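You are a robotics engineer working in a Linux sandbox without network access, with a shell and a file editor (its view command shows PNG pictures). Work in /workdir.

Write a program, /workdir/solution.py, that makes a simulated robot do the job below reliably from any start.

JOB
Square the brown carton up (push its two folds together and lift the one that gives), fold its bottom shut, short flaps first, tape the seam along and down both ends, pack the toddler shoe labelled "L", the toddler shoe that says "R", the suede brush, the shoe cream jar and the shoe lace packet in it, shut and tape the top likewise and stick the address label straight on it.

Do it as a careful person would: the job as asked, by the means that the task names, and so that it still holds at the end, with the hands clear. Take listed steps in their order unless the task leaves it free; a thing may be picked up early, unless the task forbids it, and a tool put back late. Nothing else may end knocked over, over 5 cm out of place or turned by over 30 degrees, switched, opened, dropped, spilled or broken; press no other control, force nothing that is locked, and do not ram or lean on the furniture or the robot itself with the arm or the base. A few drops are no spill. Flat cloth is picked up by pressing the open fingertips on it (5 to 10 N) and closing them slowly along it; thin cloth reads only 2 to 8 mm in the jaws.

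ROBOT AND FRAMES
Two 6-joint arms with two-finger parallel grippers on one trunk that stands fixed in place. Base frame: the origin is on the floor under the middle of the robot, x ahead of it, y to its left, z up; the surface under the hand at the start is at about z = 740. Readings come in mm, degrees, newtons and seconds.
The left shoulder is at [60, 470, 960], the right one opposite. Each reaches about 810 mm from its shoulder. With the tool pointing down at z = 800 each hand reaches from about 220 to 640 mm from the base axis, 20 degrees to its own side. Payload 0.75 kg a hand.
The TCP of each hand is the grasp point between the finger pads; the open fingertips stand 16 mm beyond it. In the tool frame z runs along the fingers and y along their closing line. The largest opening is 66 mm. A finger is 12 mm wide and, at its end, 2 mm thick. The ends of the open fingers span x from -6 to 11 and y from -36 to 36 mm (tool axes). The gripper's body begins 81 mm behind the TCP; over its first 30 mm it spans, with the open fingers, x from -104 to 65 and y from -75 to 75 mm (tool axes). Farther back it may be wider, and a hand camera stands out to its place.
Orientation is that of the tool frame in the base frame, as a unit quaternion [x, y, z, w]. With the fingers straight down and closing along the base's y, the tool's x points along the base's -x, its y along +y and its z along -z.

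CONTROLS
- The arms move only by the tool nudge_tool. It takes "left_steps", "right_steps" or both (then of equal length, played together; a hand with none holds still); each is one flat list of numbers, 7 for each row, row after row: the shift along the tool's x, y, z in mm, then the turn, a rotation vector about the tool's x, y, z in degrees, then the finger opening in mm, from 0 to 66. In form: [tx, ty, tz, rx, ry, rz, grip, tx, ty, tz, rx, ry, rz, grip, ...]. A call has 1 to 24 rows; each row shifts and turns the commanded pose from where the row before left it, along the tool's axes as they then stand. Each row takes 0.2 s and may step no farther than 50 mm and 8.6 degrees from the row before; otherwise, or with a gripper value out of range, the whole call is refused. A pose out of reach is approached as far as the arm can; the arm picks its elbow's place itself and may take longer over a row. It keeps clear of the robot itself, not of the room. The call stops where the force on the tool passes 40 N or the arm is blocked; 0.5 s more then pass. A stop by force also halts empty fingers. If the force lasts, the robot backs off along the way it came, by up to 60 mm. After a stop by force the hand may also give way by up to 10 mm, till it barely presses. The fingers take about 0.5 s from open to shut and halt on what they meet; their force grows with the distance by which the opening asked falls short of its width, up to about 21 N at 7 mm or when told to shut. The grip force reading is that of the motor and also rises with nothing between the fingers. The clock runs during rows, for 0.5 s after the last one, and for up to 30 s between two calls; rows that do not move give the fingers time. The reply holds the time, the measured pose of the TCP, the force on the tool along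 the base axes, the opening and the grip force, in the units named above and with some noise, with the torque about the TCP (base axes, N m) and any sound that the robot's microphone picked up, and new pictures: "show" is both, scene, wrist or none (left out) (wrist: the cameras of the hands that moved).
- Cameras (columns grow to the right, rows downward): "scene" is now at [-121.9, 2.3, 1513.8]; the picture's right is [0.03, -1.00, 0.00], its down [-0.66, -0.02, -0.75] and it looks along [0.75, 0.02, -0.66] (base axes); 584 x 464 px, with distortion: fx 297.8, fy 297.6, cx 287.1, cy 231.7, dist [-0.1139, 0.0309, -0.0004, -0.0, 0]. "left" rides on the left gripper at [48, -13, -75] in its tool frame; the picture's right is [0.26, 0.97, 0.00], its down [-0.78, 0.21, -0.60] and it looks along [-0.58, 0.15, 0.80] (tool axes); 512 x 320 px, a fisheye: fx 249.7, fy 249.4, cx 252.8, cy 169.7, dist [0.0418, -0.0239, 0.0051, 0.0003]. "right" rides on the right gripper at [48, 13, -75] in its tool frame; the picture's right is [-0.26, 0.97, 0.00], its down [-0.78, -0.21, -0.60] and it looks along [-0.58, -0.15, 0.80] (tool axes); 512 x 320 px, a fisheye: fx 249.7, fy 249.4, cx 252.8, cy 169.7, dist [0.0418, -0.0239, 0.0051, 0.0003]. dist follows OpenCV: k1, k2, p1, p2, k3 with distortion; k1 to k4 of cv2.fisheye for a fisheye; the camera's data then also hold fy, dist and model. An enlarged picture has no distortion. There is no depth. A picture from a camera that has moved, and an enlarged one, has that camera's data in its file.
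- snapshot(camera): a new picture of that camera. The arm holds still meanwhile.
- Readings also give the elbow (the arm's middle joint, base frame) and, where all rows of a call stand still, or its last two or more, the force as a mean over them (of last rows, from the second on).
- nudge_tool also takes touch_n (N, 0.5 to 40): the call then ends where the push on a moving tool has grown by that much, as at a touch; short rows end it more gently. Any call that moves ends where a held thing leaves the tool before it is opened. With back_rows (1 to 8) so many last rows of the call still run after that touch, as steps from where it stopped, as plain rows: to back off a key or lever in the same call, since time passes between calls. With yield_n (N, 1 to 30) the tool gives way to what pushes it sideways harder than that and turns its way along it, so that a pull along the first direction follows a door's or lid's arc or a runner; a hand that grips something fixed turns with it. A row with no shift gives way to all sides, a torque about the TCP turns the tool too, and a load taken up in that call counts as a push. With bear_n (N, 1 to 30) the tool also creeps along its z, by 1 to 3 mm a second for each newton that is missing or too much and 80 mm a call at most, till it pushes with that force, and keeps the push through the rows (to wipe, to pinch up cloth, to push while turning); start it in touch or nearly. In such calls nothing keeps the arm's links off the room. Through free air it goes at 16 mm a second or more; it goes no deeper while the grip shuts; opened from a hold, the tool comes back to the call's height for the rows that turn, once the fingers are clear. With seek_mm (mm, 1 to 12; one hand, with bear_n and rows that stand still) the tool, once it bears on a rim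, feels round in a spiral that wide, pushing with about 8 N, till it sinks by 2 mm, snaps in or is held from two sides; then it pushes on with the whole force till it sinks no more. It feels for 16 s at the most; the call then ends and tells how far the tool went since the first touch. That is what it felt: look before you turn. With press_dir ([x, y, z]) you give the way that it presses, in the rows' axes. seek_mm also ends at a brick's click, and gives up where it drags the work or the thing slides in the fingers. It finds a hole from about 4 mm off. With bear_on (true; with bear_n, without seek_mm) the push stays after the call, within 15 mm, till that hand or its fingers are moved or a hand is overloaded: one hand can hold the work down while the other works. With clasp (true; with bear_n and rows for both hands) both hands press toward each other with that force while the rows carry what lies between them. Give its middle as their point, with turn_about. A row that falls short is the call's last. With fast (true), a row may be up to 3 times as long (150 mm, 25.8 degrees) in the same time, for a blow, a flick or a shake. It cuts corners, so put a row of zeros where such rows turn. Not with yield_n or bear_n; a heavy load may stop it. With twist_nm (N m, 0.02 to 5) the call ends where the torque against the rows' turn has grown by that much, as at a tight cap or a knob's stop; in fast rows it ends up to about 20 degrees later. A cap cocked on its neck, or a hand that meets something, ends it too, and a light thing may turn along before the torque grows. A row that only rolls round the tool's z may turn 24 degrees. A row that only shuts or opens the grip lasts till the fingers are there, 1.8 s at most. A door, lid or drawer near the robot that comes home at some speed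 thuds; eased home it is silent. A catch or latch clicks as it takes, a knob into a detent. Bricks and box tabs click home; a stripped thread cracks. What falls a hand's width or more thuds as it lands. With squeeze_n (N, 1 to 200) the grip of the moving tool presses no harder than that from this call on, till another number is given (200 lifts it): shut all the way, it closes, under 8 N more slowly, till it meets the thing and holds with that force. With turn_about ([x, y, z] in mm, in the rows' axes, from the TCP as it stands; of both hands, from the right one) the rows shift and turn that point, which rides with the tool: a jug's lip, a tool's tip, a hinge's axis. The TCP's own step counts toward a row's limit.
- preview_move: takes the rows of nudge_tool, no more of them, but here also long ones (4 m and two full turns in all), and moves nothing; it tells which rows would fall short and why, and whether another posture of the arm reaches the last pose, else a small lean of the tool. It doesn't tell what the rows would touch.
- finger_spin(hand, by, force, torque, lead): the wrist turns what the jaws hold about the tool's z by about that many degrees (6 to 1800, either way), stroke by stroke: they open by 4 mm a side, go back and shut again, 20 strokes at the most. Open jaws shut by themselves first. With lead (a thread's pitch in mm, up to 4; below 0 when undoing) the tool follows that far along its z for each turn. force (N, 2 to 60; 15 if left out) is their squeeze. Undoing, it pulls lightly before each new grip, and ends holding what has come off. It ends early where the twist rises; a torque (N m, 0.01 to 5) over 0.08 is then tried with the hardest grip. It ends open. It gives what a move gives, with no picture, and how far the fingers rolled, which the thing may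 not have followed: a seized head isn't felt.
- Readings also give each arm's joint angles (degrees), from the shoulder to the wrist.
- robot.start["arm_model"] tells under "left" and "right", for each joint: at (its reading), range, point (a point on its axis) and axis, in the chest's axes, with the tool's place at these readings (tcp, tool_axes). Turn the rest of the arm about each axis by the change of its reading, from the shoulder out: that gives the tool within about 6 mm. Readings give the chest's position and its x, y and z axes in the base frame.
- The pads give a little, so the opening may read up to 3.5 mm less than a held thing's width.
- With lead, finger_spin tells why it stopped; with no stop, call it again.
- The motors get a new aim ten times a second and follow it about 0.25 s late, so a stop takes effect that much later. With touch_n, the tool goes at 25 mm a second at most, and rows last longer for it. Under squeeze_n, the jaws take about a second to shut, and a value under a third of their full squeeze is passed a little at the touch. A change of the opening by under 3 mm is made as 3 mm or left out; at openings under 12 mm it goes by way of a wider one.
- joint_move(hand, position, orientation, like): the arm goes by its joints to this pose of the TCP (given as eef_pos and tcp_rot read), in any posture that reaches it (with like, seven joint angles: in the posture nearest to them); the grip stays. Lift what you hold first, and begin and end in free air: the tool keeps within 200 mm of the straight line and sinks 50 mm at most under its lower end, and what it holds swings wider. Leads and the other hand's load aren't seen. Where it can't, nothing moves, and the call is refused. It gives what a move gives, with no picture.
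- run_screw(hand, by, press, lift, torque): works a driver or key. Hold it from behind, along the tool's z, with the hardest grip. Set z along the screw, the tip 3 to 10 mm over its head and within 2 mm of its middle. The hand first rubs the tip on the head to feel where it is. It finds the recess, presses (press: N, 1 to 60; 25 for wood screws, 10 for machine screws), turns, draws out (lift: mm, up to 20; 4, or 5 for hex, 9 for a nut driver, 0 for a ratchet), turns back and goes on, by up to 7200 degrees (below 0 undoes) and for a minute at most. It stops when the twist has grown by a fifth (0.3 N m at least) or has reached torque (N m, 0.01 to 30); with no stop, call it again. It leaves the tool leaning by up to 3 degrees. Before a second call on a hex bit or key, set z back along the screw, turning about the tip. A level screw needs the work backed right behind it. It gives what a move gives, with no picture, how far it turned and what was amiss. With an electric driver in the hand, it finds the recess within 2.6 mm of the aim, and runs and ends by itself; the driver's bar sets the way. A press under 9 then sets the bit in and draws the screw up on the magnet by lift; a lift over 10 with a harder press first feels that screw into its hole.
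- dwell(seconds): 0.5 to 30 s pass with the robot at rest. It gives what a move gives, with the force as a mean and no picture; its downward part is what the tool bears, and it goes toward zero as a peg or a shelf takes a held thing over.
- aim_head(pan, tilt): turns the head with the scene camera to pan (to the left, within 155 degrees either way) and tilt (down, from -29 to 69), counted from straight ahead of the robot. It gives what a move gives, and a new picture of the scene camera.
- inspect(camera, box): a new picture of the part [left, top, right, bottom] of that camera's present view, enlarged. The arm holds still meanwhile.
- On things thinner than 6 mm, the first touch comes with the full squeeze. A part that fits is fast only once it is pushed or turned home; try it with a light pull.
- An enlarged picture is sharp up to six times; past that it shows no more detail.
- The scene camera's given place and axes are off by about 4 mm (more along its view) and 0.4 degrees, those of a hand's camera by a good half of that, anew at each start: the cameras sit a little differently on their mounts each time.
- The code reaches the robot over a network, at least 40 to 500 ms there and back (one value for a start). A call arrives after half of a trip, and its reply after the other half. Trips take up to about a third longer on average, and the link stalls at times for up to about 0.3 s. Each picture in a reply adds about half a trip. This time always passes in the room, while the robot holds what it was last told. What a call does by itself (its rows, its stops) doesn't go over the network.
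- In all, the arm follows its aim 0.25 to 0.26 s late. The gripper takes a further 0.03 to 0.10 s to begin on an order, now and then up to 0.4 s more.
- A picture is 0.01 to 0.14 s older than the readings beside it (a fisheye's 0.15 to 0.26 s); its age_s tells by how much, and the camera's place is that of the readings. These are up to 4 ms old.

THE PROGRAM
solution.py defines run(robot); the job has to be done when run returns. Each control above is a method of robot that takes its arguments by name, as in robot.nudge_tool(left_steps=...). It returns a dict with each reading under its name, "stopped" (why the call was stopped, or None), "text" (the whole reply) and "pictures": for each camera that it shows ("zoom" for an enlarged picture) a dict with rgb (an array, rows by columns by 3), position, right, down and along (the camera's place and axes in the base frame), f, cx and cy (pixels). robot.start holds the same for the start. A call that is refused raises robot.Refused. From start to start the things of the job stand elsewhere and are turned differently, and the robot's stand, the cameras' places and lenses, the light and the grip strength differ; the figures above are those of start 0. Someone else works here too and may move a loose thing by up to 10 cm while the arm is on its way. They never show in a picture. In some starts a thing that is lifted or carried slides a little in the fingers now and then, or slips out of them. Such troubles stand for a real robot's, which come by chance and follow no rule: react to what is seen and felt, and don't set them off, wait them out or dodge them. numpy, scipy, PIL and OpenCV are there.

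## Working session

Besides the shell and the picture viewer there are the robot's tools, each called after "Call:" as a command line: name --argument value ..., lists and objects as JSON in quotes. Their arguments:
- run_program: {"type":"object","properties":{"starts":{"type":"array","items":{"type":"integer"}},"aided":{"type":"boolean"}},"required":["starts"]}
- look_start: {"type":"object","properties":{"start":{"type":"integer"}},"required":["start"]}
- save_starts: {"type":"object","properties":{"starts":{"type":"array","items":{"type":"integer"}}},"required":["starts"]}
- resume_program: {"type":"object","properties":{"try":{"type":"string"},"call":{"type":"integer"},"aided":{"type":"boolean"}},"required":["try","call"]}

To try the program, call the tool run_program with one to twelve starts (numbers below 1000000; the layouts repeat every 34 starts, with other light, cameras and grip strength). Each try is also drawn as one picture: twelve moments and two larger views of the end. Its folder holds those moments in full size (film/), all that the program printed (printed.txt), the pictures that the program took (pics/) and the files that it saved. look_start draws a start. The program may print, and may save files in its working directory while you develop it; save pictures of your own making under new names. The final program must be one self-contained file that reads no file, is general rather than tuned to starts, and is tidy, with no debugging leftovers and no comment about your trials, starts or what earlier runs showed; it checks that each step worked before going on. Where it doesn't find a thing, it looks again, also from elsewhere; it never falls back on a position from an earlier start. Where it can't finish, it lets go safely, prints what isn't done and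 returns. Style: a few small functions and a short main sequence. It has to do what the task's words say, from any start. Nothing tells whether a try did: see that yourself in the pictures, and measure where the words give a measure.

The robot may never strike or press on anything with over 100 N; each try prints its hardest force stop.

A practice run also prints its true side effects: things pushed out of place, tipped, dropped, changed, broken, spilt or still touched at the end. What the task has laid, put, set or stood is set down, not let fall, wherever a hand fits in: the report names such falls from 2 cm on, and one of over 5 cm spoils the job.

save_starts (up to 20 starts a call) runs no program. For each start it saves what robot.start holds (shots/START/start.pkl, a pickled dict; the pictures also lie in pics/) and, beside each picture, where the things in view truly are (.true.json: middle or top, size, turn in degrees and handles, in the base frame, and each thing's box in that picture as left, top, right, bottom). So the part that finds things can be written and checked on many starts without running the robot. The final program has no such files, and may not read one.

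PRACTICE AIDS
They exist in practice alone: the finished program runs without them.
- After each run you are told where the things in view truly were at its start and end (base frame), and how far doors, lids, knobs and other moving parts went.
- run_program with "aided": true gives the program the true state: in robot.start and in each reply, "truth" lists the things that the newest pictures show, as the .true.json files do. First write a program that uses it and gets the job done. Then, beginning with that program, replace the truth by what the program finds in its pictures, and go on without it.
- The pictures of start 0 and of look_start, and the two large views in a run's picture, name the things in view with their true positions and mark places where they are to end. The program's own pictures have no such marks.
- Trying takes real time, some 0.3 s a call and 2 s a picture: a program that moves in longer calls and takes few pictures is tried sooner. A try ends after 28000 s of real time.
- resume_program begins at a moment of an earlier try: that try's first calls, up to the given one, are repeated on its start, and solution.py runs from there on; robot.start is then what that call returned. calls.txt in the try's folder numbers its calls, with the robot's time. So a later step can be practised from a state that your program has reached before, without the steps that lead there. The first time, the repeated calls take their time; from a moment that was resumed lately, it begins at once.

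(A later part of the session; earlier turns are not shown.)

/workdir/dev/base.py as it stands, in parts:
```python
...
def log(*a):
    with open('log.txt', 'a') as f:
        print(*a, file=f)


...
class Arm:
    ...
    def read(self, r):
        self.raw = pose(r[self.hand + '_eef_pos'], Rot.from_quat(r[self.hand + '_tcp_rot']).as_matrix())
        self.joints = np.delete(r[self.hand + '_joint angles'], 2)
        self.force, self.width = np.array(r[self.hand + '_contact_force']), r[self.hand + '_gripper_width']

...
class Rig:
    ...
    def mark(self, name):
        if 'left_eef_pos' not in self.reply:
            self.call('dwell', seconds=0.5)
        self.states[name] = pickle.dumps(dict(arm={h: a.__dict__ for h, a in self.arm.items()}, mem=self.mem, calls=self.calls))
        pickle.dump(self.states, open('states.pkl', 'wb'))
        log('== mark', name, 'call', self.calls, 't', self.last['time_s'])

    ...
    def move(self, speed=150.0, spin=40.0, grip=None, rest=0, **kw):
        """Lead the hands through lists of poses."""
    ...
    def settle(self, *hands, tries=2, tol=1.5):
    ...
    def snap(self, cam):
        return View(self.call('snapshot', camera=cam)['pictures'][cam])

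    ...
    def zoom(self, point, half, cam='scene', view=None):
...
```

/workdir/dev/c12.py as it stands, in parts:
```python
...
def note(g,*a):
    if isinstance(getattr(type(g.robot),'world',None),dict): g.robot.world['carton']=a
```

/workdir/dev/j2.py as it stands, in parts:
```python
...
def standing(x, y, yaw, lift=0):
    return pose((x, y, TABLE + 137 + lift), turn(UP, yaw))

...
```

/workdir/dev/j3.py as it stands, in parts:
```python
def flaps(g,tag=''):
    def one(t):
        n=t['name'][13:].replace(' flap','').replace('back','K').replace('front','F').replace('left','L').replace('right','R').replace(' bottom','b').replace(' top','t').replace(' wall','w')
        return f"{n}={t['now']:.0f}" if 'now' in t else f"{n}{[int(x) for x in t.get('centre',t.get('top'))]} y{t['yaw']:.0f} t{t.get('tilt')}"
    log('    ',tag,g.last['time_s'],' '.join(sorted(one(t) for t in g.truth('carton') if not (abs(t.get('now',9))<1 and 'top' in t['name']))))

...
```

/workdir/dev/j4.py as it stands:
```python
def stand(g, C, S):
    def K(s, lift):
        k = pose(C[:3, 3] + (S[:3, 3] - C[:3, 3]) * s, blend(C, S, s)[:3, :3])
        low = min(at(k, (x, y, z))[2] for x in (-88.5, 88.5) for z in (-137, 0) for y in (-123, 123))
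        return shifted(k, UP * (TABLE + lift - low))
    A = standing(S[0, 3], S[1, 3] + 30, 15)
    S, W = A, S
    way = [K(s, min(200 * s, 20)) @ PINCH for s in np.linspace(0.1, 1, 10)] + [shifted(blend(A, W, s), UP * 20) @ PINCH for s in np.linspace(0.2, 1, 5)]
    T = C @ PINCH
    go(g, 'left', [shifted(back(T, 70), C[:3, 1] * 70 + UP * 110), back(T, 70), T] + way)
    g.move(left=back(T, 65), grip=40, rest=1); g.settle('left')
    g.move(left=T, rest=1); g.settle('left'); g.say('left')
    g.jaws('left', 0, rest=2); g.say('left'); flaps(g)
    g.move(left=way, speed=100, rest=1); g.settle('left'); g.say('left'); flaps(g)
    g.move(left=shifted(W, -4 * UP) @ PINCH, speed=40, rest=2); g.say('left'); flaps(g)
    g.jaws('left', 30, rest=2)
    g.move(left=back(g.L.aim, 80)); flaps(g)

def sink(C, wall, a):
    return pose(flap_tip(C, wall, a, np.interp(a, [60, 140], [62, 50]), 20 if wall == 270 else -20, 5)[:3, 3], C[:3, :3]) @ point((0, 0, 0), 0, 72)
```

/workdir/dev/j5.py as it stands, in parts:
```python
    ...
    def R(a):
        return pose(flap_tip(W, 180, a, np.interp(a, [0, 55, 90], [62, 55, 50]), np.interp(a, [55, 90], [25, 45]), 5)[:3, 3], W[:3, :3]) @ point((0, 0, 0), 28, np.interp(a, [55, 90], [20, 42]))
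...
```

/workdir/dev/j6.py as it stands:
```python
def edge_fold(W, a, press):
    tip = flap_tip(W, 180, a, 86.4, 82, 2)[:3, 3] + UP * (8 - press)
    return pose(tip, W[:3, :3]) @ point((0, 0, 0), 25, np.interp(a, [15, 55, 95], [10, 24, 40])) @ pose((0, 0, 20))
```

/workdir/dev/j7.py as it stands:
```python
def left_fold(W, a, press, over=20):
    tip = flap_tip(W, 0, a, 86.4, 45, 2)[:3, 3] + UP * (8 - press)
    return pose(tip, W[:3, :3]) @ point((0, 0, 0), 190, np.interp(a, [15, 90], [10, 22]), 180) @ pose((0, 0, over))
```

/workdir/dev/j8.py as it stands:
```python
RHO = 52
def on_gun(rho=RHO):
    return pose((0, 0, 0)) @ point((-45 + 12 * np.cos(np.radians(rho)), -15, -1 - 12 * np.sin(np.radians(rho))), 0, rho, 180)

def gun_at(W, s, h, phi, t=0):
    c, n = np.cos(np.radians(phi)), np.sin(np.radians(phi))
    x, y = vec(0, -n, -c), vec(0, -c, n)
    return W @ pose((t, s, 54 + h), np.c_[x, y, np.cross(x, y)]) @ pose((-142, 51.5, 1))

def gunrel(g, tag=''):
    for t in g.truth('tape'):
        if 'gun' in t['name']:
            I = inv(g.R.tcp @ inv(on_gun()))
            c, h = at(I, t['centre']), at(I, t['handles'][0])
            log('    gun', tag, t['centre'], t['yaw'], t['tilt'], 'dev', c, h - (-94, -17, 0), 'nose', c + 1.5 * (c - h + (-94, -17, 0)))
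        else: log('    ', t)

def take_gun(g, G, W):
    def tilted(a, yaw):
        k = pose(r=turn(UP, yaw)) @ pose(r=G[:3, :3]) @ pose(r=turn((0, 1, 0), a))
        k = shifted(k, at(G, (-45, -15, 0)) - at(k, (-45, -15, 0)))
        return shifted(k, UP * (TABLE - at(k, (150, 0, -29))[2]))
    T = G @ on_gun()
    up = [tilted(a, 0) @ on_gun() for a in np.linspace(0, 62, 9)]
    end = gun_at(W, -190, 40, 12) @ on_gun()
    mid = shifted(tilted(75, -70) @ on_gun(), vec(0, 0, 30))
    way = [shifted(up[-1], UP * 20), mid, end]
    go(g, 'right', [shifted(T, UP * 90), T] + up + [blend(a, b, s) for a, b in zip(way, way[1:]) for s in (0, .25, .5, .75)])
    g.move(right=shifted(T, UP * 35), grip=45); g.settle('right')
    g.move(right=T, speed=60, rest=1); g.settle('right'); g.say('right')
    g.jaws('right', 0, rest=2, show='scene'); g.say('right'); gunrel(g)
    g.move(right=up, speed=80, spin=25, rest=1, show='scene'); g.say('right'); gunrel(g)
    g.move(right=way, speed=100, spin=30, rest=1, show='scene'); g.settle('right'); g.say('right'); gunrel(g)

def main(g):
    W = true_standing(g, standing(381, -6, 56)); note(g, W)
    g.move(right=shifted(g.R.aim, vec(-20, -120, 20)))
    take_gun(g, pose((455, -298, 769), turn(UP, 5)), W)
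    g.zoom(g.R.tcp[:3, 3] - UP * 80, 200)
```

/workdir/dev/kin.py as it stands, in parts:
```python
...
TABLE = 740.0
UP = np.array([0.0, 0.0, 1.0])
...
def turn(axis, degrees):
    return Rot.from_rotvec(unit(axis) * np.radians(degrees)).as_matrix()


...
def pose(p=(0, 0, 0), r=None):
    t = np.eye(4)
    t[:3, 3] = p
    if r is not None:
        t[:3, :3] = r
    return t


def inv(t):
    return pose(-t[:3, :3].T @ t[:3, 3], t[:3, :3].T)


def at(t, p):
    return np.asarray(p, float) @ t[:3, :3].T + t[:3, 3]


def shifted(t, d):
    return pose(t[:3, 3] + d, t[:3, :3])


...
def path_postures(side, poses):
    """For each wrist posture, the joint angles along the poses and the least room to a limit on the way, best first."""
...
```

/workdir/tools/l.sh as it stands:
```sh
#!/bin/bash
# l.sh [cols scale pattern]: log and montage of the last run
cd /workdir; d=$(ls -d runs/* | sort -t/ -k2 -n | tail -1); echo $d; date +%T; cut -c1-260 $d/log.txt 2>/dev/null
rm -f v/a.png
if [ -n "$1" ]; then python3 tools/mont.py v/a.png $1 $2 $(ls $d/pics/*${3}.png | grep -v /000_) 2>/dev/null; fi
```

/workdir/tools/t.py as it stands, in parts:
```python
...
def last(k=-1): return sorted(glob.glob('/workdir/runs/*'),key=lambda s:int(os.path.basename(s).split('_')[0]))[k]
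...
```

```bash
cd /workdir && cat tools/dry.py tools/col.py tools/t.py tools/tr.py tools/mont.py /tmp/r5.py; ls runs | tail -5; cat shots/12/pics/*scene*.true.json | head -c 4000
```

```text
"""dry.py [run call]: run solution.py on a purely kinematic robot (reach check)"""
import sys,os,runpy,tempfile,pickle,copy
sys.path.insert(0,'/workdir/tools')
from t import *
import col
class Fake:
    class Refused(Exception): pass
    def __init__(s,start):
        s.start=start; s.r=copy.deepcopy({k:v for k,v in start.items() if k!='pictures'}); s.pics=pickle.load(open('/workdir/shots/12/start.pkl','rb'))['pictures']
        s.T={h:pose(start[h+'_eef_pos'],Rot.from_quat(start[h+'_tcp_rot']).as_matrix()) for h in ('left','right')}
    def set(s,h,T,near=None):
        side=1 if h=='left' else -1
        near=np.delete(s.r[h+'_joint angles'] if near is None else near,2)
        qs=[near+(q-near+180)%360-180 for q in arm_postures(side,T)]
        s.T[h]=T
        if not qs: print('UNREACHABLE',h,T[:3,3]); return
        q=min(qs,key=lambda q:abs(q-near).sum())
        if np.abs(q-near).max()>20: print('JUMP',h,near,q)
        s.r[h+'_joint angles']=list(np.insert(q,2,0)); s.r[h+'_eef_pos']=list(T[:3,3]); s.r[h+'_tcp_rot']=list(Rot.from_matrix(T[:3,:3]).as_quat())
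    def out(s,**k):
        s.r['stopped']=None; s.r['text']=''
        return dict(copy.deepcopy(s.r),pictures=dict(s.pics,zoom=s.pics['scene']))
    def nudge_tool(s,**k):
        for h in ('left','right'):
            rows=np.reshape(k.get(h+'_steps',[]),(-1,7))
            for r in rows:
                assert np.linalg.norm(r[:3])<=50 and np.linalg.norm(r[3:6])<=8.6,('ROW',h,r)
                s.set(h,s.T[h]@pose(r[:3],from_rotvec(r[3:6]))); s.r[h+'_gripper_width']=r[6]
        s.pair()
        s.r['time_s']+=0.5+0.2*max(len(k.get(h+'_steps',[])) for h in ('left','right'))/7
        return s.out()
    world={}
    def pair(s):
        T=s.T['left']
        if np.linalg.norm(T[:3,3]-s.T['right'][:3,3])>420: return
        B={n:col.slab(T,P.min(0),P.max(0)) for n,P in col.gripper(s.r['left_gripper_width']).items()}
        n=col.near(s.T['right'],s.r['right_gripper_width'],B,20)
        if n: print('HANDS',T[:3,3].round(),s.T['right'][:3,3].round(),n[:3])
    def joint_move(s,hand,position,orientation,like):
        side=1 if hand=='left' else -1
        a,b=np.delete(s.r[hand+'_joint angles'],2),np.delete(like,2); worst={}
        B=dict(col.room(),**(col.carton(*s.world['carton']) if 'carton' in s.world else {}))
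        o='left' if side<0 else 'right'
        B['other']=col.slab(s.T[o],vec(-105,-75,-225),vec(65,75,-60))
        for u in np.linspace(0,1,15):
            T=arm_frames(side,a+u*(b-a))[-1]
            for d,n,k in col.near(T,s.r[hand+'_gripper_width'],B,30):
                if d<worst.get(k[:4],(99,))[0]: worst[k[:4]]=(d,n,round(u,1))
        if worst: print('SWEEP',hand,np.round(position),worst)
        s.set(hand,pose(position,Rot.from_quat(orientation).as_matrix()),like); s.r['time_s']+=3; return s.out()
    def __getattr__(s,n): return lambda **k: s.out()
ns=runpy.run_path('/workdir/solution.py')
if len(sys.argv)>2:
    start=[t for t in trace(int(sys.argv[1])) if t['n']==int(sys.argv[2])][0]['r']
else:
    start=pickle.load(open('/workdir/shots/%s/start.pkl'%(sys.argv[1] if len(sys.argv)>1 else 12),'rb'))
os.chdir(tempfile.mkdtemp())
try: ns['run'](Fake(start)); print('dry ok')
except Exception as e:
    import traceback; tb=traceback.extract_tb(e.__traceback__); print('DRY FAIL',repr(e),[ (f.lineno,f.line[:100]) for f in tb if 'solution' in f.filename][1:3])
L=open('log.txt').read()
print(L if os.environ.get('V') else ' '.join(l.strip() for l in L.split('\n') if 'room' in l))
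"""gripper point cloud against boxes"""
import sys; sys.path.insert(0,'/workdir/tools')
from t import *
def _box(x,y,z,step=6):
    g=[np.linspace(a,b,max(2,int((b-a)/step)+1)) for a,b in (x,y,z)]
    P=np.stack(np.meshgrid(*g,indexing='ij'),-1).reshape(-1,3)
    m=np.zeros(len(P),bool)
    for i,(a,b) in enumerate((x,y,z)): m|=(P[:,i]==a)|(P[:,i]==b)
    return P[m]
_C={}
def gripper(w):
    w=round(w)
    if w in _C: return _C[w]
    f=[]
    for z in np.arange(4,-82,-4.):
        s=min((16-z)/81,1)
        for sy in (1,-1):
            for x in np.linspace(-1,1,5)*(6+16*s):
                for y in (w/2+7*s*0,w/2+2+26*s): f.append((x,sy*y,z))
    _C[w]=dict(finger=np.array(f),rail=_box((-22,22),(-75,75),(-108,-81)),cam=_box((20,65),(-26,26),(-100,-70)),d405=_box((-105,-20),(-23,23),(-150,-98)),motor=_box((-28,28),(-32,32),(-225,-108),10))
    return _C[w]
def slab(T,lo,hi): 
    lo,hi=np.minimum(lo,hi),np.maximum(lo,hi); return (T@pose((lo+hi)/2),(hi-lo)/2)
def carton(C,up=None,down=None):
    """boxes of a square carton; up/down: dict of flap angles by '+x','-x','+y','-y'"""
    B={}
    for n,az,d,half,ln,hz in (('+x',0,85,117.5,86.4,50.5),('+y',90,120,82,82.5,47),('-x',180,85,117.5,86.4,50.5),('-y',270,120,82,82.5,47)):
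        W=C@pose(r=turn(UP,az))@pose((d,0,0))
        B['wall'+n]=slab(W,vec(0,-half-2.5,-50.5),vec(3.5,half+2.5,50.5))
        for s,A,tag in ((1,up,'up'),(-1,down,'dn')):
            a=(A or {}).get(n,0)
            if a is None: continue
            B[tag+n]=slab(W@pose((0,0,s*hz),turn((0,1,0),-s*a)),vec(0,-half,0),vec(3.5,half,s*ln))
    return B
def room(): return dict(table=slab(pose(),vec(245,-600,700),vec(930,560,740)),stand=slab(pose(),vec(-300,-620,700),vec(195,620,833)))
def dist(P,box):
    q=np.abs(at(inv(box[0]),P))-box[1]
    return float((np.linalg.norm(np.maximum(q,0),axis=1)+np.minimum(q.max(1),0)).min())
def near(T,w,B,lim=15):
    out=[]
    for n,P in gripper(w).items():
        P=at(T,P)
        for b,box in B.items():
            d=dist(P,box)
            if d<lim: out.append((round(d),n,b))
    return sorted(out)
def point(tip, az, el, roll=0):
    r = turn(UP, az) @ turn((0, 1, 0), el - 90) @ axes(-UP, x=(-1, 0, 0)) @ turn(UP, roll)
    return pose(np.asarray(tip, float) - 16 * r[:, 2], r)
import sys,json,pickle,glob,os
sys.path.insert(0,'/workdir/dev')
from kin import *
from PIL import Image
np.set_printoptions(precision=1,suppress=True,linewidth=160)
def load(path):
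    path=path.replace('.png','').replace('.json','')
    d=json.load(open(path+'.json')); d['rgb']=np.array(Image.open(path+'.png').convert('RGB'))
    return View(d)
def last(k=-1): return sorted(glob.glob('/workdir/runs/*'),key=lambda s:int(os.path.basename(s).split('_')[0]))[k]
def save(a,n='a'): Image.fromarray(a).save(f'/workdir/v/{n}.png')
class _U(pickle.Unpickler):
    def find_class(s,m,n):
        try: return super().find_class(m,n)
        except Exception: return type(n,(),{})
def run_dir(n): return glob.glob('/workdir/runs/%03d_*'%n)[0]
def trace(n): return _U(open(run_dir(n)+'/trace.pkl','rb')).load()
def pic(n,k): return load(glob.glob(run_dir(n)+'/pics/%03d_*.png'%k)[0])
def grid(im,xs,ys,step=20,col=(0,255,255)):
    im=im.copy(); ov=im.copy()
    for i,x in enumerate(xs):
        if abs(x/step-round(x/step))<1e-6: cv2.line(ov,(0,i),(im.shape[1],i),col,1); cv2.putText(im,str(int(round(x))),(0,i-2),0,0.35,(255,255,0))
    for j,y in enumerate(ys):
        if abs(y/step-round(y/step))<1e-6: cv2.line(ov,(j,0),(j,im.shape[0]),col,1); cv2.putText(im,str(int(round(y))),(j+2,10),0,0.35,(255,255,0))
    return cv2.addWeighted(im,0.75,ov,0.25,0)
import sys; sys.path.insert(0,'/workdir/tools')
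from t import *
n,a,b=map(int,sys.argv[1:4]); w=sys.argv[4:] or ['back wall']
for t in trace(n):
    if a<=t['n']<=b and 'time_s' in t['r']:
        print(t['n'],t['name'][:6],t['r']['time_s'],*[(h[0],np.round(t['arm'][h]['tcp'][:3,3]).astype(int).tolist()) for h in t['arm']],[ (x['name'][-16:],[int(c) for c in x.get('centre',x.get('top'))],x.get('now',x.get('yaw'))) for x in t['r'].get('truth',[]) if any(k in x['name'] for k in w)])
import sys
from PIL import Image, ImageDraw
def mont(files,out,cols=2,scale=1.0):
    ims=[Image.open(f).convert('RGB') for f in files]
    ims=[i.resize((int(i.width*scale),int(i.height*scale)),Image.LANCZOS) for i in ims]
    w=max(i.width for i in ims);h=max(i.height for i in ims)
    rows=(len(ims)+cols-1)//cols
    M=Image.new('RGB',(w*cols,h*rows))
    for k,(i,f) in enumerate(zip(ims,files)):
        M.paste(i,((k%cols)*w,(k//cols)*h))
        d=ImageDraw.Draw(M); t=f.split('/')[-1][:-4]
        d.rectangle([(k%cols)*w,(k//cols)*h,(k%cols)*w+6*len(t)+4,(k//cols)*h+12],fill=(0,0,0))
        d.text(((k%cols)*w+2,(k//cols)*h),t,fill=(255,255,0))
    M.save(out)
if __name__=='__main__':
    mont(sys.argv[4:],sys.argv[1],int(sys.argv[2]),float(sys.argv[3]))
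exec(open('/tmp/r4.py').read().split('AZ=')[0])
AZ=[130,140,150,160,170,180]
keys=np.array([(-150,-45,14),(-135,0,14),(-120,11,25),(0,11,35),(120,11,50),(135,0,55),(135,-50,55),(135,-55,35)],float)
K=np.concatenate([np.linspace(a,b,8,endpoint=False) for a,b in zip(keys,keys[1:])])
for top in (930,848):
 for c in ((375,-5),(375,-50)):
  print(top,c,'(q3min,min|q5|,room)')
  for rho,gx in ((35,-45),(47,-45),(60,-45),(75,-45),(90,-45)):
    row=[]
    for az in AZ:
        t=vec(np.cos(np.radians(az)),np.sin(np.radians(az)),0); C=vec(*c,top)
        p=path_postures(-1,[hand(C+s*t+h*UP,t,phi,rho,-1,gx) for s,h,phi in K])
        if not p: row.append('%12s'%'.'); continue
        q=max((x[1] for x in p),key=joint_room)
        row.append('%12s'%('%d,%d,%d'%(q[:,2].min(),abs(q[:,4]).min(),joint_room(q))))
    print('   rho %3d'%rho,*row)
print('          ',*['%12d'%a for a in AZ])
035_start12
036_start12
037_start12
038_start12
039_start12
{"time_s": 0.0, "things": [{"name": "brown carton", "centre": [441.0, 100.0, 742.0], "size": [240.0, 101.0, 4.0], "yaw": -90.0, "tilt": 0, "foot_top_z": [740.0, 743.0]}, {"name": "toddler shoe", "centre": [371.0, 385.0, 762.0], "size": [130.0, 56.0, 44.0], "yaw": 0.0, "tilt": 0, "foot_top_z": [740.0, 784.0], "box": [134, 282, 165, 327]}, {"name": "brown carton inside", "top": [396.0, 100.0, 828.0], "size": [228.0, 158.0], "yaw": -90.0}, {"name": "toddler shoe", "centre": [669.0, 396.0, 762.0], "size": [130.0, 56.0, 44.0], "yaw": -71.0, "tilt": 0, "foot_top_z": [740.0, 784.0], "box": [152, 216, 194, 237]}, {"name": "suede brush", "centre": [504.0, 267.0, 754.0], "size": [95.0, 34.0, 28.0], "yaw": -34.0, "tilt": 0, "foot_top_z": [740.0, 768.0], "box": [186, 252, 216, 281]}, {"name": "shoe cream jar", "centre": [558.0, 453.0, 759.0], "size": [52.0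, 52.0, 38.0], "yaw": -73.0, "tilt": 0, "foot_top_z": [740.0, 778.0], "box": [136, 240, 156, 260]}, {"name": "shoe lace packet", "centre": [606.0, 263.0, 751.0], "size": [75.0, 40.0, 22.0], "yaw": -88.0, "tilt": 0, "foot_top_z": [740.0, 762.0], "box": [196, 235, 223, 249]}, {"name": "address label", "centre": [511.0, -450.0, 815.0], "size": [76.0, 114.0, 0.0], "yaw": -90.0, "tilt": 0, "foot_top_z": [814.0, 816.0], "box": [435, 240, 473, 272]}, {"name": "brown carton back bottom flap", "centre": [347.0, -70.0, 752.0], "handles": [[312.0, -109.0, 752.0]], "moves": "turns", "axis": [0.0, -1.0, 0.0], "pivot": [390.0, -70.0, 752.0], "now": 0.0, "shut_open": [90.0, 0.0], "box": [273, 301, 368, 333]}, {"name": "brown carton back wall", "centre": [441.0, -70.0, 752.0], "moves": "turns", "axis": [-1.0, 0.0, 0.0], "pivot": [441.0, -190.0, 750.0], "now": 178.0, "shut_open": [90.0, 0.0], "box": [273, 272, 365, 304]}, {"name": "brown carton front bottom flap", "centre": [347.0, 100.0, 742.0], "handles": [[312.0, 139.0, 742.0]], "moves": "turns", "axis": [0.0, 1.0, 0.0], "pivot": [390.0, 100.0, 742.0], "now": 0.0, "shut_open": [90.0, 0.0], "box": [206, 303, 299, 334]}, {"name": "brown carton back top flap", "centre": [535.0, -70.0, 752.0], "handles": [[570.0, -70.0, 752.0]], "moves": "turns", "axis": [0.0, 1.0, 0.0], "pivot": [492.0, -70.0, 752.0], "now": 0.0, "shut_open": [90.0, 0.0], "box": [277, 250, 358, 274]}, {"name": "brown carton left bottom flap", "centre": [351.0, 135.0, 749.0], "handles": [[316.0, 108.0, 750.0]], "moves": "turns", "axis": [0.0, -1.0, 0.03], "pivot": [394.0, 135.0, 749.0], "now": 0.0, "shut_open": [90.0, 0.0], "box": [206, 299, 273, 329]}, {"name": "brown carton left wall", "centre": [441.0, 135.0, 749.0], "moves": "turns", "axis": [-1.0, 0.0, 0.0], "pivot":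 [441.0, 50.0, 750.0], "now": 2.0, "shut_open": [90.0, 0.0], "box": [211, 273, 275, 301]}, {"name": "red tape gun", "centre": [455.0, -298.0, 769.0], "size": [307.0, 125.0, 58.0], "yaw": 5.0, "tilt": 0, "foot_top_z": [740.0, 798.0], "handles": [[363.0, -323.0, 769.0]], "box": [372, 234, 430, 333]}, {"name": "brown carton front top flap", "centre": [535.0, 100.0, 742.0], "handles": [[570.0, 100.0, 742.0]], "moves": "turns", "axis": [0.0, -1.0, 0.0], "pivot": [492.0, 100.0, 742.0], "now": 0.0, "shut_open": [90.0, 0.0], "box": [275, 252, 278, 272]}]}
```

View /workdir/start0/pics/000_scene.png

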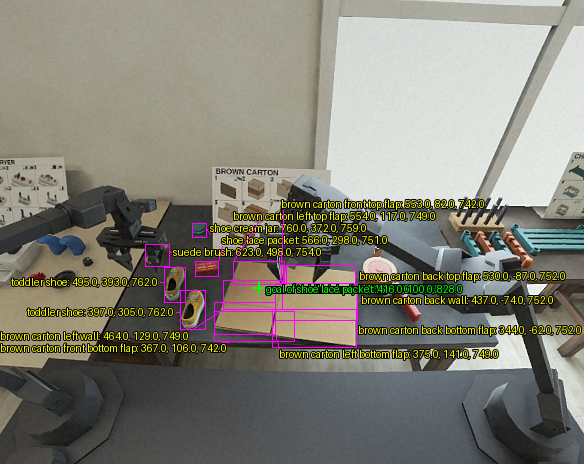

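```bash
cd /workdir && ls -la v pics | head -60; ls runs | tr '\n' ' '; cat /tmp/r4.py; ls runs/001*/pics runs/002*/pics | head -40
```

```text
pics:
total 8
drwxr-xr-x 2 agent agent 4096 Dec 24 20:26 .
drwxr-xr-x 9 agent agent 4096 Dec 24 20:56 ..

v:
total 1568
drwxr-xr-x 2 agent agent    4096 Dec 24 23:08 .
drwxr-xr-x 9 agent agent    4096 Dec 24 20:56 ..
-rw-r--r-- 1 agent agent 1468420 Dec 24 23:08 a.png
-rw-r--r-- 1 agent agent  123270 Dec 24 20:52 cal1.pkl
002_start1 004_start7 005_start7 006_start7 007_start10 007_start12 007_start13 008_start12 009_start12 010_start12 011_start12 012_start12 013_start12 014_start12 015_start12 016_start12 017_start12 018_start12 019_start12 020_start12 021_start12 022_start12 023_start12 024_start12 025_start12 026_start12 027_start12 028_start12 029_start12 030_start12 031_start12 032_start12 033_start12 034_start12 035_start12 036_start12 037_start12 038_start12 039_start12 import sys; sys.path.insert(0,'/workdir/tools')
from t import *
def tool(tip,z,y=None,x=None):
    r=axes(z,x=x,y=y); return pose(np.asarray(tip,float)-16*r[:,2],r)
def hand(p,t,phi,rho,flip,gx):
    f=np.radians(phi); x=-(np.cos(f)*UP+np.sin(f)*t); y=-(np.cos(f)*t-np.sin(f)*UP)
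    G=pose(p,np.c_[x,y,np.cross(x,y)])@pose((-142,51.5,1))
    r=np.radians(rho)
    return G@tool(vec(gx,-15,0)+12*vec(np.cos(r),0,-np.sin(r)),(np.cos(r),0,-np.sin(r)),y=(0,flip,0))
AZ=[75,90,105,120,135,150,165,180,255,270,285,300,315,330]
for top in (930,848):
 for c in ((380,-60),(420,0)):
  print(top,c)
  for rho,gx in ((-90,-50),(-70,-50),(-50,-60),(-35,-80),(22,-55),(50,-50),(70,-50),(90,-50)):
    row=[]
    for az in AZ:
        t=vec(np.cos(np.radians(az)),np.sin(np.radians(az)),0); C=vec(*c,top)
        keys=[(-140,-45,8),(-135,5,12),(-110,11,25),(0,11,35),(110,11,35),(135,0,55),(135,-45,55)]
        best=-99
        for flip in (1,-1):
            p=path_postures(-1,[hand(C+s*t+h*UP,t,phi,rho,flip,gx) for s,h,phi in keys])
            if p: best=max(best,p[0][0])
        row.append('  .' if best<-50 else '%3d'%best)
    print('   rho %5.1f'%rho,*row)
print('            ',*['%3d'%a for a in AZ])
runs/002_start1/pics:
000_left.json
000_left.png
000_right.json
000_right.png
000_scene.json
000_scene.pngls: cannot access 'runs/001*/pics': No such file or directory
```

```bash
cd /workdir && for d in 002 004 005 006 008 009 010 011 012; do echo $d $(ls runs/${d}_*/pics/*.png | xargs -n1 basename | tr '\n' ' '); done; python3 tools/mont.py v/a.png 3 0.55 $(ls runs/002_start1/pics/*zoom*.png | head -6)
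```

```text
002 000_left.png 000_right.png 000_scene.png
004 000_left.png 000_right.png 000_scene.png 004_scene.png 005_zoom.png 006_zoom.png 007_zoom.png 008_zoom.png 009_zoom.png 010_zoom.png 011_zoom.png 012_zoom.png
005 000_left.png 000_right.png 000_scene.png 015_right.png 016_zoom.png 019_zoom.png 021_right.png 022_zoom.png 025_right.png 026_zoom.png 028_right.png 031_right.png
006 000_left.png 000_right.png 000_scene.png 002_scene.png 003_zoom.png 006_right.png 007_zoom.png 011_right.png 012_zoom.png 017_right.png
008 000_left.png 000_right.png 000_scene.png 003_scene.png 008_zoom.png 013_zoom.png 018_zoom.png
009 000_left.png 000_right.png 000_scene.png 003_scene.png 009_right.png 018_right.png 019_zoom.png
010 000_left.png 000_right.png 000_scene.png 003_scene.png 012_right.png 013_zoom.png 017_right.png 018_zoom.png
011 027_zoom.png 037_zoom.png 041_zoom.png 044_zoom.png
012 035_zoom.png 040_zoom.png 044_zoom.pngls: cannot access 'runs/002_start1/pics/*zoom*.png': No such file or directory
Traceback (most recent call last):
  File "/workdir/tools/mont.py", line 16, in <module>
    mont(sys.argv[4:],sys.argv[1],int(sys.argv[2]),float(sys.argv[3]))
    ~~~~^^^^^^^^^^^^^^^^^^^^^^^^^^^^^^^^^^^^^^^^^^^^^^^^^^^^^^^^^^^^^^
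  File "/workdir/tools/mont.py", line 6, in mont
    w=max(i.width for i in ims);h=max(i.height for i in ims)
ValueError: max() iterable argument is empty
```

View /workdir/v/a.png

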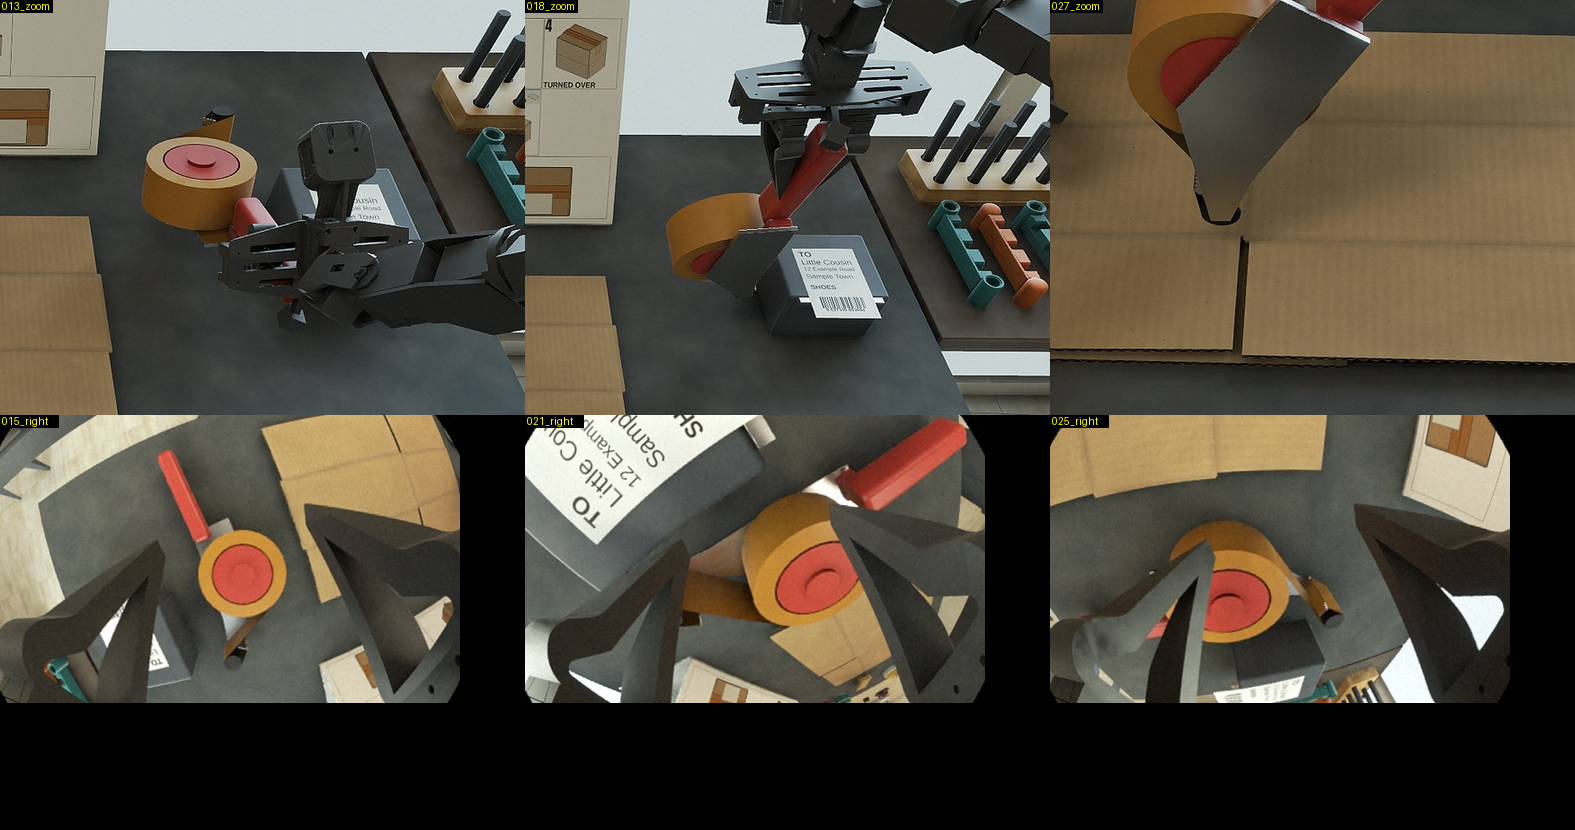

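```bash
cd /workdir && python3 tools/mont.py v/a.png 3 0.5 runs/004_start7/pics/*zoom.png; python3 tools/mont.py v/b.png 3 0.6 runs/005_start7/pics/*zoom.png runs/006_start7/pics/007_zoom.png runs/006_start7/pics/012_zoom.png
```

```text
(no output)
```

View /workdir/v/a.png

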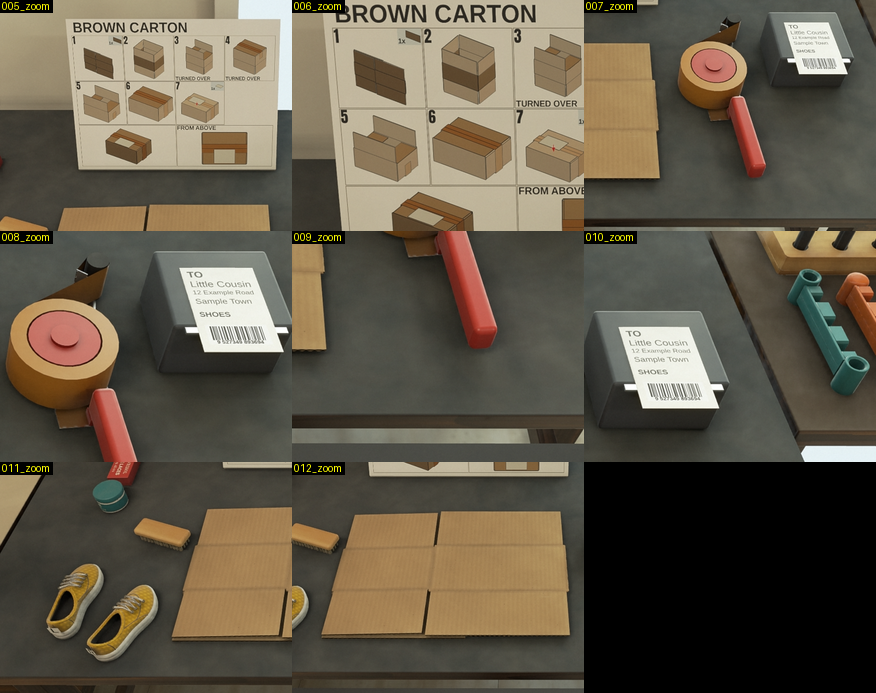

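View /workdir/v/b.png

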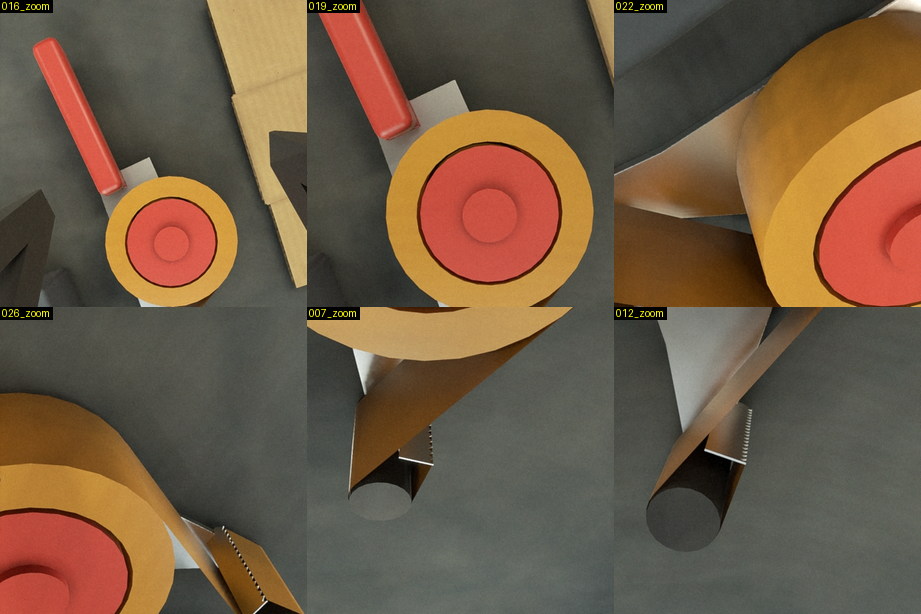

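```bash
cd /workdir && cat > /tmp/g1.py <<'EOF'
import sys; sys.path.insert(0,'/workdir/tools')
from t import *
from col import point
exec(open('/workdir/dev/j8.py').read().split('def gunrel')[0])
W=pose((381,-6,877),turn(UP,56))
def way(G,yaw,rho):
    def tilted(a, yaw):
        k = pose(r=turn(UP, yaw)) @ pose(r=G[:3, :3]) @ pose(r=turn((0, 1, 0), a))
        k = shifted(k, at(G, (-45, -15, 0)) - at(k, (-45, -15, 0)))
        return shifted(k, UP * (TABLE - at(k, (150, 0, -29))[2]))
    return [tilted(a, yaw*a/62) @ on_gun(rho) for a in np.linspace(0, 62, 9)]
G=pose((455, -298, 769), turn(UP, 5))
for yaw in (-60,-30,0,30):
    p=path_postures(-1,way(G,yaw,52))
    for r,q in p: print(yaw,round(r),q[::2].round().astype(int).tolist())
print(gun_at(W,-190,40,12))
keys=[(-190,40,12),(-150,-45,12),(-135,0,14),(-120,11,25),(0,11,35),(120,11,50),(135,0,55),(135,-50,55),(135,-55,35)]
for r,q in path_postures(-1,[gun_at(W,*k)@on_gun() for k in keys]): print(r,q.round().astype(int).tolist())
for k in keys: print((gun_at(W,*k)@on_gun())[:3,2:].T.round(2).tolist())
EOF
python3 /tmp/g1.py
```

```text
-60 2 [[32, 23, 139, -134, 23, -22], [31, 14, 127, -34, 27, -110], [27, 12, 113, -7, 51, -124], [20, 14, 103, 8, 68, -124], [12, 15, 100, 23, 77, -120]]
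-60 -28 [[32, 23, 139, 46, -23, 158], [31, 14, 127, 146, -27, 70], [27, 12, 113, 173, -51, 56], [20, 14, 103, 188, -68, 56], [12, 15, 100, 203, -77, 60]]
-30 5 [[32, 23, 139, -134, 23, -22], [30, 13, 128, -31, 23, -120], [26, 12, 114, -5, 49, -141], [21, 15, 101, 6, 71, -144], [16, 21, 90, 15, 88, -143]]
-30 -20 [[32, 23, 139, 46, -23, 158], [30, 13, 128, 149, -23, 60], [26, 12, 114, 175, -49, 39], [21, 15, 101, 186, -71, 36], [16, 21, 90, 195, -88, 37]]
0 1 [[32, 23, 139, -134, 23, -22], [28, 12, 129, -26, 20, -134], [25, 11, 115, -3, 48, -158], [22, 16, 99, 3, 73, -164], [20, 24, 85, 6, 94, -165]]
0 -11 [[32, 23, 139, 46, -23, 158], [28, 12, 129, 154, -20, 46], [25, 11, 115, 177, -48, 22], [22, 16, 99, 183, -73, 16], [20, 24, 85, 186, -94, 15]]
30 -16 [[32, 23, 139, -134, 23, -22], [26, 12, 130, -18, 18, -150], [24, 11, 115, -1, 47, -176], [24, 16, 99, -1, 73, -183], [26, 25, 84, -4, 95, -189]]
30 -16 [[32, 23, 139, 46, -23, 158], [26, 12, 130, 162, -18, 30], [24, 11, 115, 179, -47, 4], [24, 16, 99, 179, -73, -3], [26, 25, 84, 176, -95, -9]]
[[   0.2    0.8   -0.6  555.2]
 [  -0.1   -0.5   -0.8 -124.7]
 [  -1.     0.2    0.  1120.6]
 [   0.     0.     0.     1. ]]
27.39756777693674 [[33, 16, 64, 14, 49, -33], [38, 13, 85, 13, 30, -32], [42, 11, 79, 5, 37, -23], [52, 9, 83, -21, 35, -5], [75, 14, 80, -52, 49, 24], [95, 35, 55, -65, 72, 25], [98, 41, 50, -69, 75, 24], [98, 43, 57, -71, 72, 33], [91, 28, 71, -60, 59, 40]]
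-76.21256617317911 [[33, 16, 64, -166, -49, 147], [38, 13, 85, -167, -30, 148], [42, 11, 79, -175, -37, 157], [52, 9, 83, -201, -35, 175], [75, 14, 80, -232, -49, 204], [95, 35, 55, -245, -72, 205], [98, 41, 50, -249, -75, 204], [98, 43, 57, -251, -72, 213], [91, 28, 71, -240, -59, 220]]
[[0.55, 0.58, -0.6], [533.7, -112.8, 1163.91]]
[[0.55, 0.58, -0.6], [500.53, -90.43, 1078.91]]
[[0.56, 0.57, -0.6], [482.52, -78.28, 1123.66]]
[[0.66, 0.51, -0.56], [439.77, -49.44, 1129.14]]
[[0.73, 0.46, -0.5], [313.93, 35.44, 1118.13]]
[[0.83, 0.39, -0.4], [178.88, 126.53, 1091.74]]
[[0.86, 0.37, -0.35], [156.01, 141.96, 1069.57]]
[[0.86, 0.37, -0.35], [156.01, 141.96, 1019.57]]
[[0.73, 0.46, -0.5], [202.01, 110.93, 1052.13]]
```

```bash
cd /workdir && sed -i 's/up = \[tilted(a, 0) @ on_gun() for a in np.linspace(0, 62, 9)\]/up = [tilted(a, -50 * a \/ 62) @ on_gun() for a in np.linspace(0, 62, 21)]/' dev/j8.py && P=dev/c12.py,dev/j1.py,dev/j2.py,dev/j3.py,dev/j4.py,dev/j5.py,dev/j6.py,dev/j7.py; python3 tools/b.py $P,dev/j8.py 39 end
```

```text
JUMP right [ 30.7   3.6 137.6 -76.6  17.3 -81.1] [ 30.7  10.4 138.6 -98.   17.3 -58.7]
JUMP right [  30.8   18.9  136.  -112.9   18.6  -40.2] [ 30.7  16.7 133.8 -87.3  16.7 -63.9]
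JUMP right [ 30.7  16.7 133.8 -87.3  16.7 -63.9] [ 30.4  14.8 131.5 -61.9  18.3 -87.5]
dry ok
room right [2, -46] from [ 18.  -7. 114.  49.  59. -84.] to [ 32.   4. 138. -79.  17. -80.] end [ 25.  10.  79.  33.  54. -62.]
039_start12 call 132
```

Call:
resume_program --try "039_start12" --call 132 --aided true

```text
start 12: the program ran to its end; ended at 303 s after 16 calls; force stops 0; side effects: pc carton front bottom is still touched; pc gun is still touched; pc carton back bottom is still touched; picture: runs/040_start12/film.png
truly, at the start (base frame, mm): brown carton middle [441.0, 100.0, 742.0], turned -90.0 degrees; toddler shoe middle [371.0, 385.0, 762.0], turned 0.0 degrees; brown carton inside top [396.0, 100.0, 828.0], turned -90.0 degrees; toddler shoe middle [669.0, 396.0, 762.0], turned -71.0 degrees; suede brush middle [504.0, 267.0, 754.0], turned -34.0 degrees; shoe cream jar middle [558.0, 453.0, 759.0], turned -73.0 degrees; shoe lace packet middle [606.0, 263.0, 751.0], turned -88.0 degrees; address label middle [511.0, -450.0, 815.0], turned -90.0 degrees; brown carton back bottom flap middle [347.0, -70.0, 752.0], turned to 0.0 degrees (shut 90.0, open 0.0); brown carton back wall middle [441.0, -70.0, 752.0], turned to 178.0 degrees (shut 90.0, open 0.0); brown carton front bottom flap middle [347.0, 100.0, 742.0], turned to 0.0 degrees (shut 90.0, open 0.0); brown carton back top flap middle [535.0, -70.0, 752.0], turned to 0.0 degrees (shut 90.0, open 0.0); brown carton left bottom flap middle [351.0, 135.0, 749.0], turned to 0.0 degrees (shut 90.0, open 0.0); brown carton left wall middle [441.0, 135.0, 749.0], turned to 2.0 degrees (shut 90.0, open 0.0); red tape gun middle [455.0, -298.0, 769.0], turned 5.0 degrees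; brown carton front top flap middle [535.0, 100.0, 742.0], turned to 0.0 degrees (shut 90.0, open 0.0)
truly, at the end (base frame, mm): brown carton middle [332.0, -80.0, 876.0], turned -34.0 degrees; toddler shoe middle [371.0, 385.0, 762.0], turned 0.0 degrees; brown carton inside top [380.0, -8.0, 921.0], turned -34.0 degrees; toddler shoe middle [669.0, 396.0, 762.0], turned -71.0 degrees; suede brush middle [504.0, 268.0, 754.0], turned -34.0 degrees; shoe cream jar middle [558.0, 453.0, 759.0], turned -73.0 degrees; shoe lace packet middle [610.0, 263.0, 751.0], turned -82.0 degrees; address label middle [511.0, -450.0, 815.0], turned -90.0 degrees; brown carton left bottom flap middle [317.0, 33.0, 923.0], turned to 90.0 degrees (shut 90.0, open 0.0); brown carton front bottom flap middle [356.0, -44.0, 927.0], turned to 90.3 degrees (shut 90.0, open 0.0); brown carton back bottom flap middle [410.0, 25.0, 927.0], turned to 90.0 degrees (shut 90.0, open 0.0); red tape gun middle [562.0, -123.0, 1106.0], turned -12.0 degrees; brown carton left wall middle [282.0, 59.0, 876.0], turned to 87.7 degrees (shut 90.0, open 0.0); brown carton back wall middle [434.0, 61.0, 876.0], turned to 92.3 degrees (shut 90.0, open 0.0); brown carton right bottom flap middle [449.0, -52.0, 923.0], turned to 90.0 degrees (shut 90.0, open 0.0); brown carton left top flap middle [282.0, 59.0, 786.0], turned to 0.0 degrees (shut 90.0, open 0.0)
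truly, parts that move: brown carton back bottom flap turns from 90 (shut) to 0 (open) degrees: 0 at the start, -1.1 to 90 on the way, 90 at the end; brown carton back wall turns from 90 (shut) to 0 (open) degrees: 178 at the start, 92.3 to 178 on the way, 92.3 at the end; brown carton front bottom flap turns from 90 (shut) to 0 (open) degrees: 0 at the start, 0 to 90.3 on the way, 90.3 at the end; brown carton back top flap turns from 90 (shut) to 0 (open) degrees: 0 at the start, 0 to 0 on the way, 0 at the end; brown carton left bottom flap turns from 90 (shut) to 0 (open) degrees: 0 at the start, 0 to 90 on the way, 90 at the end; brown carton left wall turns from 90 (shut) to 0 (open) degrees: 2 at the start, 2 to 87.7 on the way, 87.7 at the end; brown carton front top flap turns from 90 (shut) to 0 (open) degrees: 0 at the start, -2.8 to 3 on the way, 2 at the end; brown carton right bottom flap turns from 90 (shut) to 0 (open) degrees: 87.9 at the start, 87.9 to 90 on the way, 90 at the end
```

```bash
cd /workdir && tools/l.sh 3 0.7
```

```text
runs/040_start12
23:15:33
      273.5 Fb=90 Kb=90 Kw=92 Lb=90 Lw=88 Rb=90 Rw=88 [332, -79, 876] y-34 t90 inside[381, -7, 921] y-34 tNone
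   room right [2, -46] from [ 18.  -7. 114.  49.  59. -84.] to [ 32.   4. 138. -79.  17. -80.] end [ 25.  10.  79.  33.  54. -62.]
#141  r [ 409 -318  770] off [ 0.3 -0.7 -1.6] [-0.1  0.1 -0.2] F [-3 -3  2] w 44.7 q [  31   23  138 -132   24  -23]
#142  r [ 410 -317  770] off [ 0.9  0.3 -1.2] [-0.1 -0.  -0.1] F [-3  0  1] w 21.8 q [  31   23  138 -132   24  -23]
    gun  [455.0, -296.0, 769.0] 5.0 0 dev [-0.8  1.9  1.2] [-0.6  1.8  1.3] nose [-1.1  2.   1.2]
#143  r [ 409 -311  924] off [-3.3  6.8 -5. ] [1.2 0.  2.9] F [-8  5 -2] w 25.2 q [  13   18   96   23   82 -132]
    gun  [441.0, -304.0, 885.0] -19.0 59 dev [-3.5 10.9  1.6] [ 2.3 -7.7 -0.6] nose [-12.1  38.9   4.8]
#146  r [ 539 -112 1151] off [  5.    2.  -12.9] [-0.8  0.8 -0.2] F [ 2  2 -8] w 21.8 q [ 32  18  63  16  50 -34]
    gun  [562.0, -124.0, 1105.0] -13.0 94 dev [ 2.9  1.3 -1.7] [3.7 1.7 7. ] nose [  1.7   0.5 -14.8]
== mark end call 148 t 302.6
```

View /workdir/v/a.png

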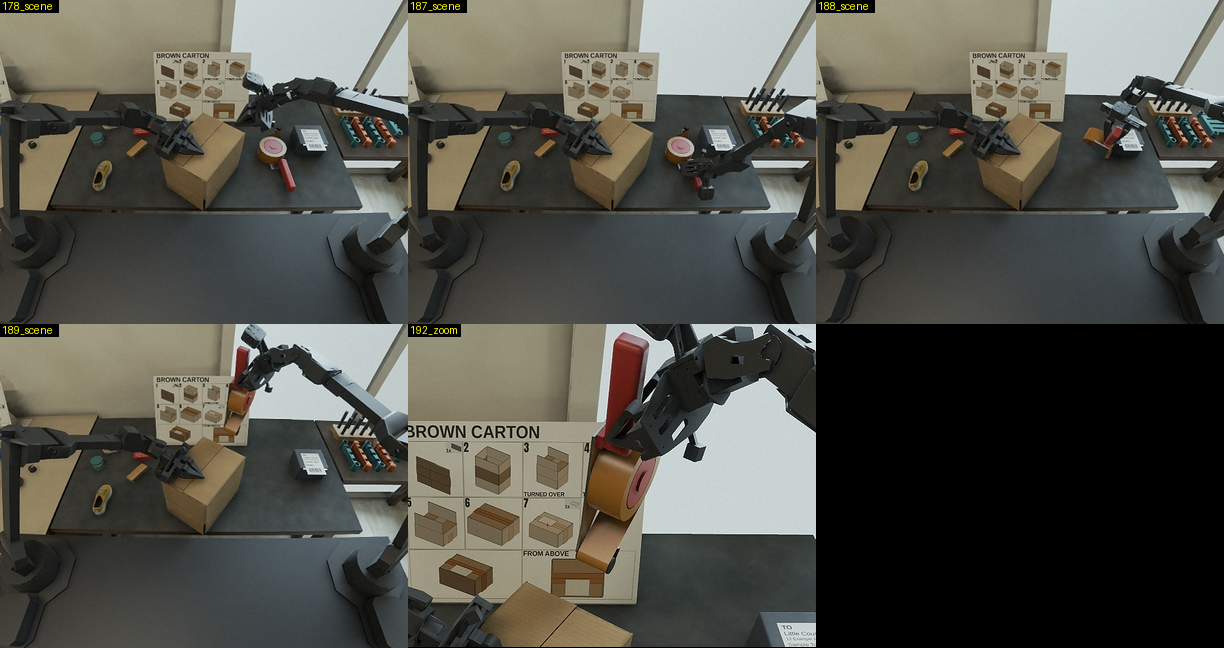

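```bash
cd /workdir && python3 - <<'EOF'
s=open('dev/j8.py').read()
s=s[:s.index('def main(g)')]
s=s.replace("on_gun(rho=RHO):","on_gun(rho=None):\n    rho = rho or RHO")
open('dev/j8.py','w').write(s)
EOF
cat > dev/k1.py <<'EOF'
RHO = 47.5
def roller(g, W, tag=''):
    p = at(inv(W) @ g.R.tcp @ inv(on_gun()), (142, -51.5, -1)) - (0, 0, 54)
    log('  #', g.calls, tag, 'roller t,s,h', p, 'F', W[:3, :3].T @ g.R.force, 'w', g.R.width); gunrel(g); flaps(g)

def main(g):
    W = standing(381, -7, 56); note(g, W)
    T = lambda s, h, phi: gun_at(W, s, h, phi) @ on_gun()
    g.move(right=[T(-165, 20, 10), T(-160, -40, 10)], speed=60, rest=1); g.settle('right'); g.snap('scene'); roller(g, W)
    for s in (-135, -125, -115):
        g.move(right=T(s, -40, 10), speed=20, rest=2, show='scene'); roller(g, W, s)
    g.mark('wall')
    g.move(right=T(-118, -5, 12), speed=25, rest=1, show='scene'); roller(g, W)
    g.move(right=[T(-120, 6, 16), T(-112, 8, 20), T(-100, 4, 20), T(-60, 3, 20)], speed=25, rest=1, show='scene'); roller(g, W)
    g.zoom(at(W, (0, -90, 70)), 90)
    log([t['name'] for t in g.last['truth']])
EOF
P=dev/c12.py,dev/j1.py,dev/j2.py,dev/j3.py,dev/j4.py,dev/j5.py,dev/j6.py,dev/j7.py,dev/j8.py; echo $P > P; python3 tools/b.py $P,dev/k1.py 40 end
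```

```text
dry ok

040_start12 call 148
```

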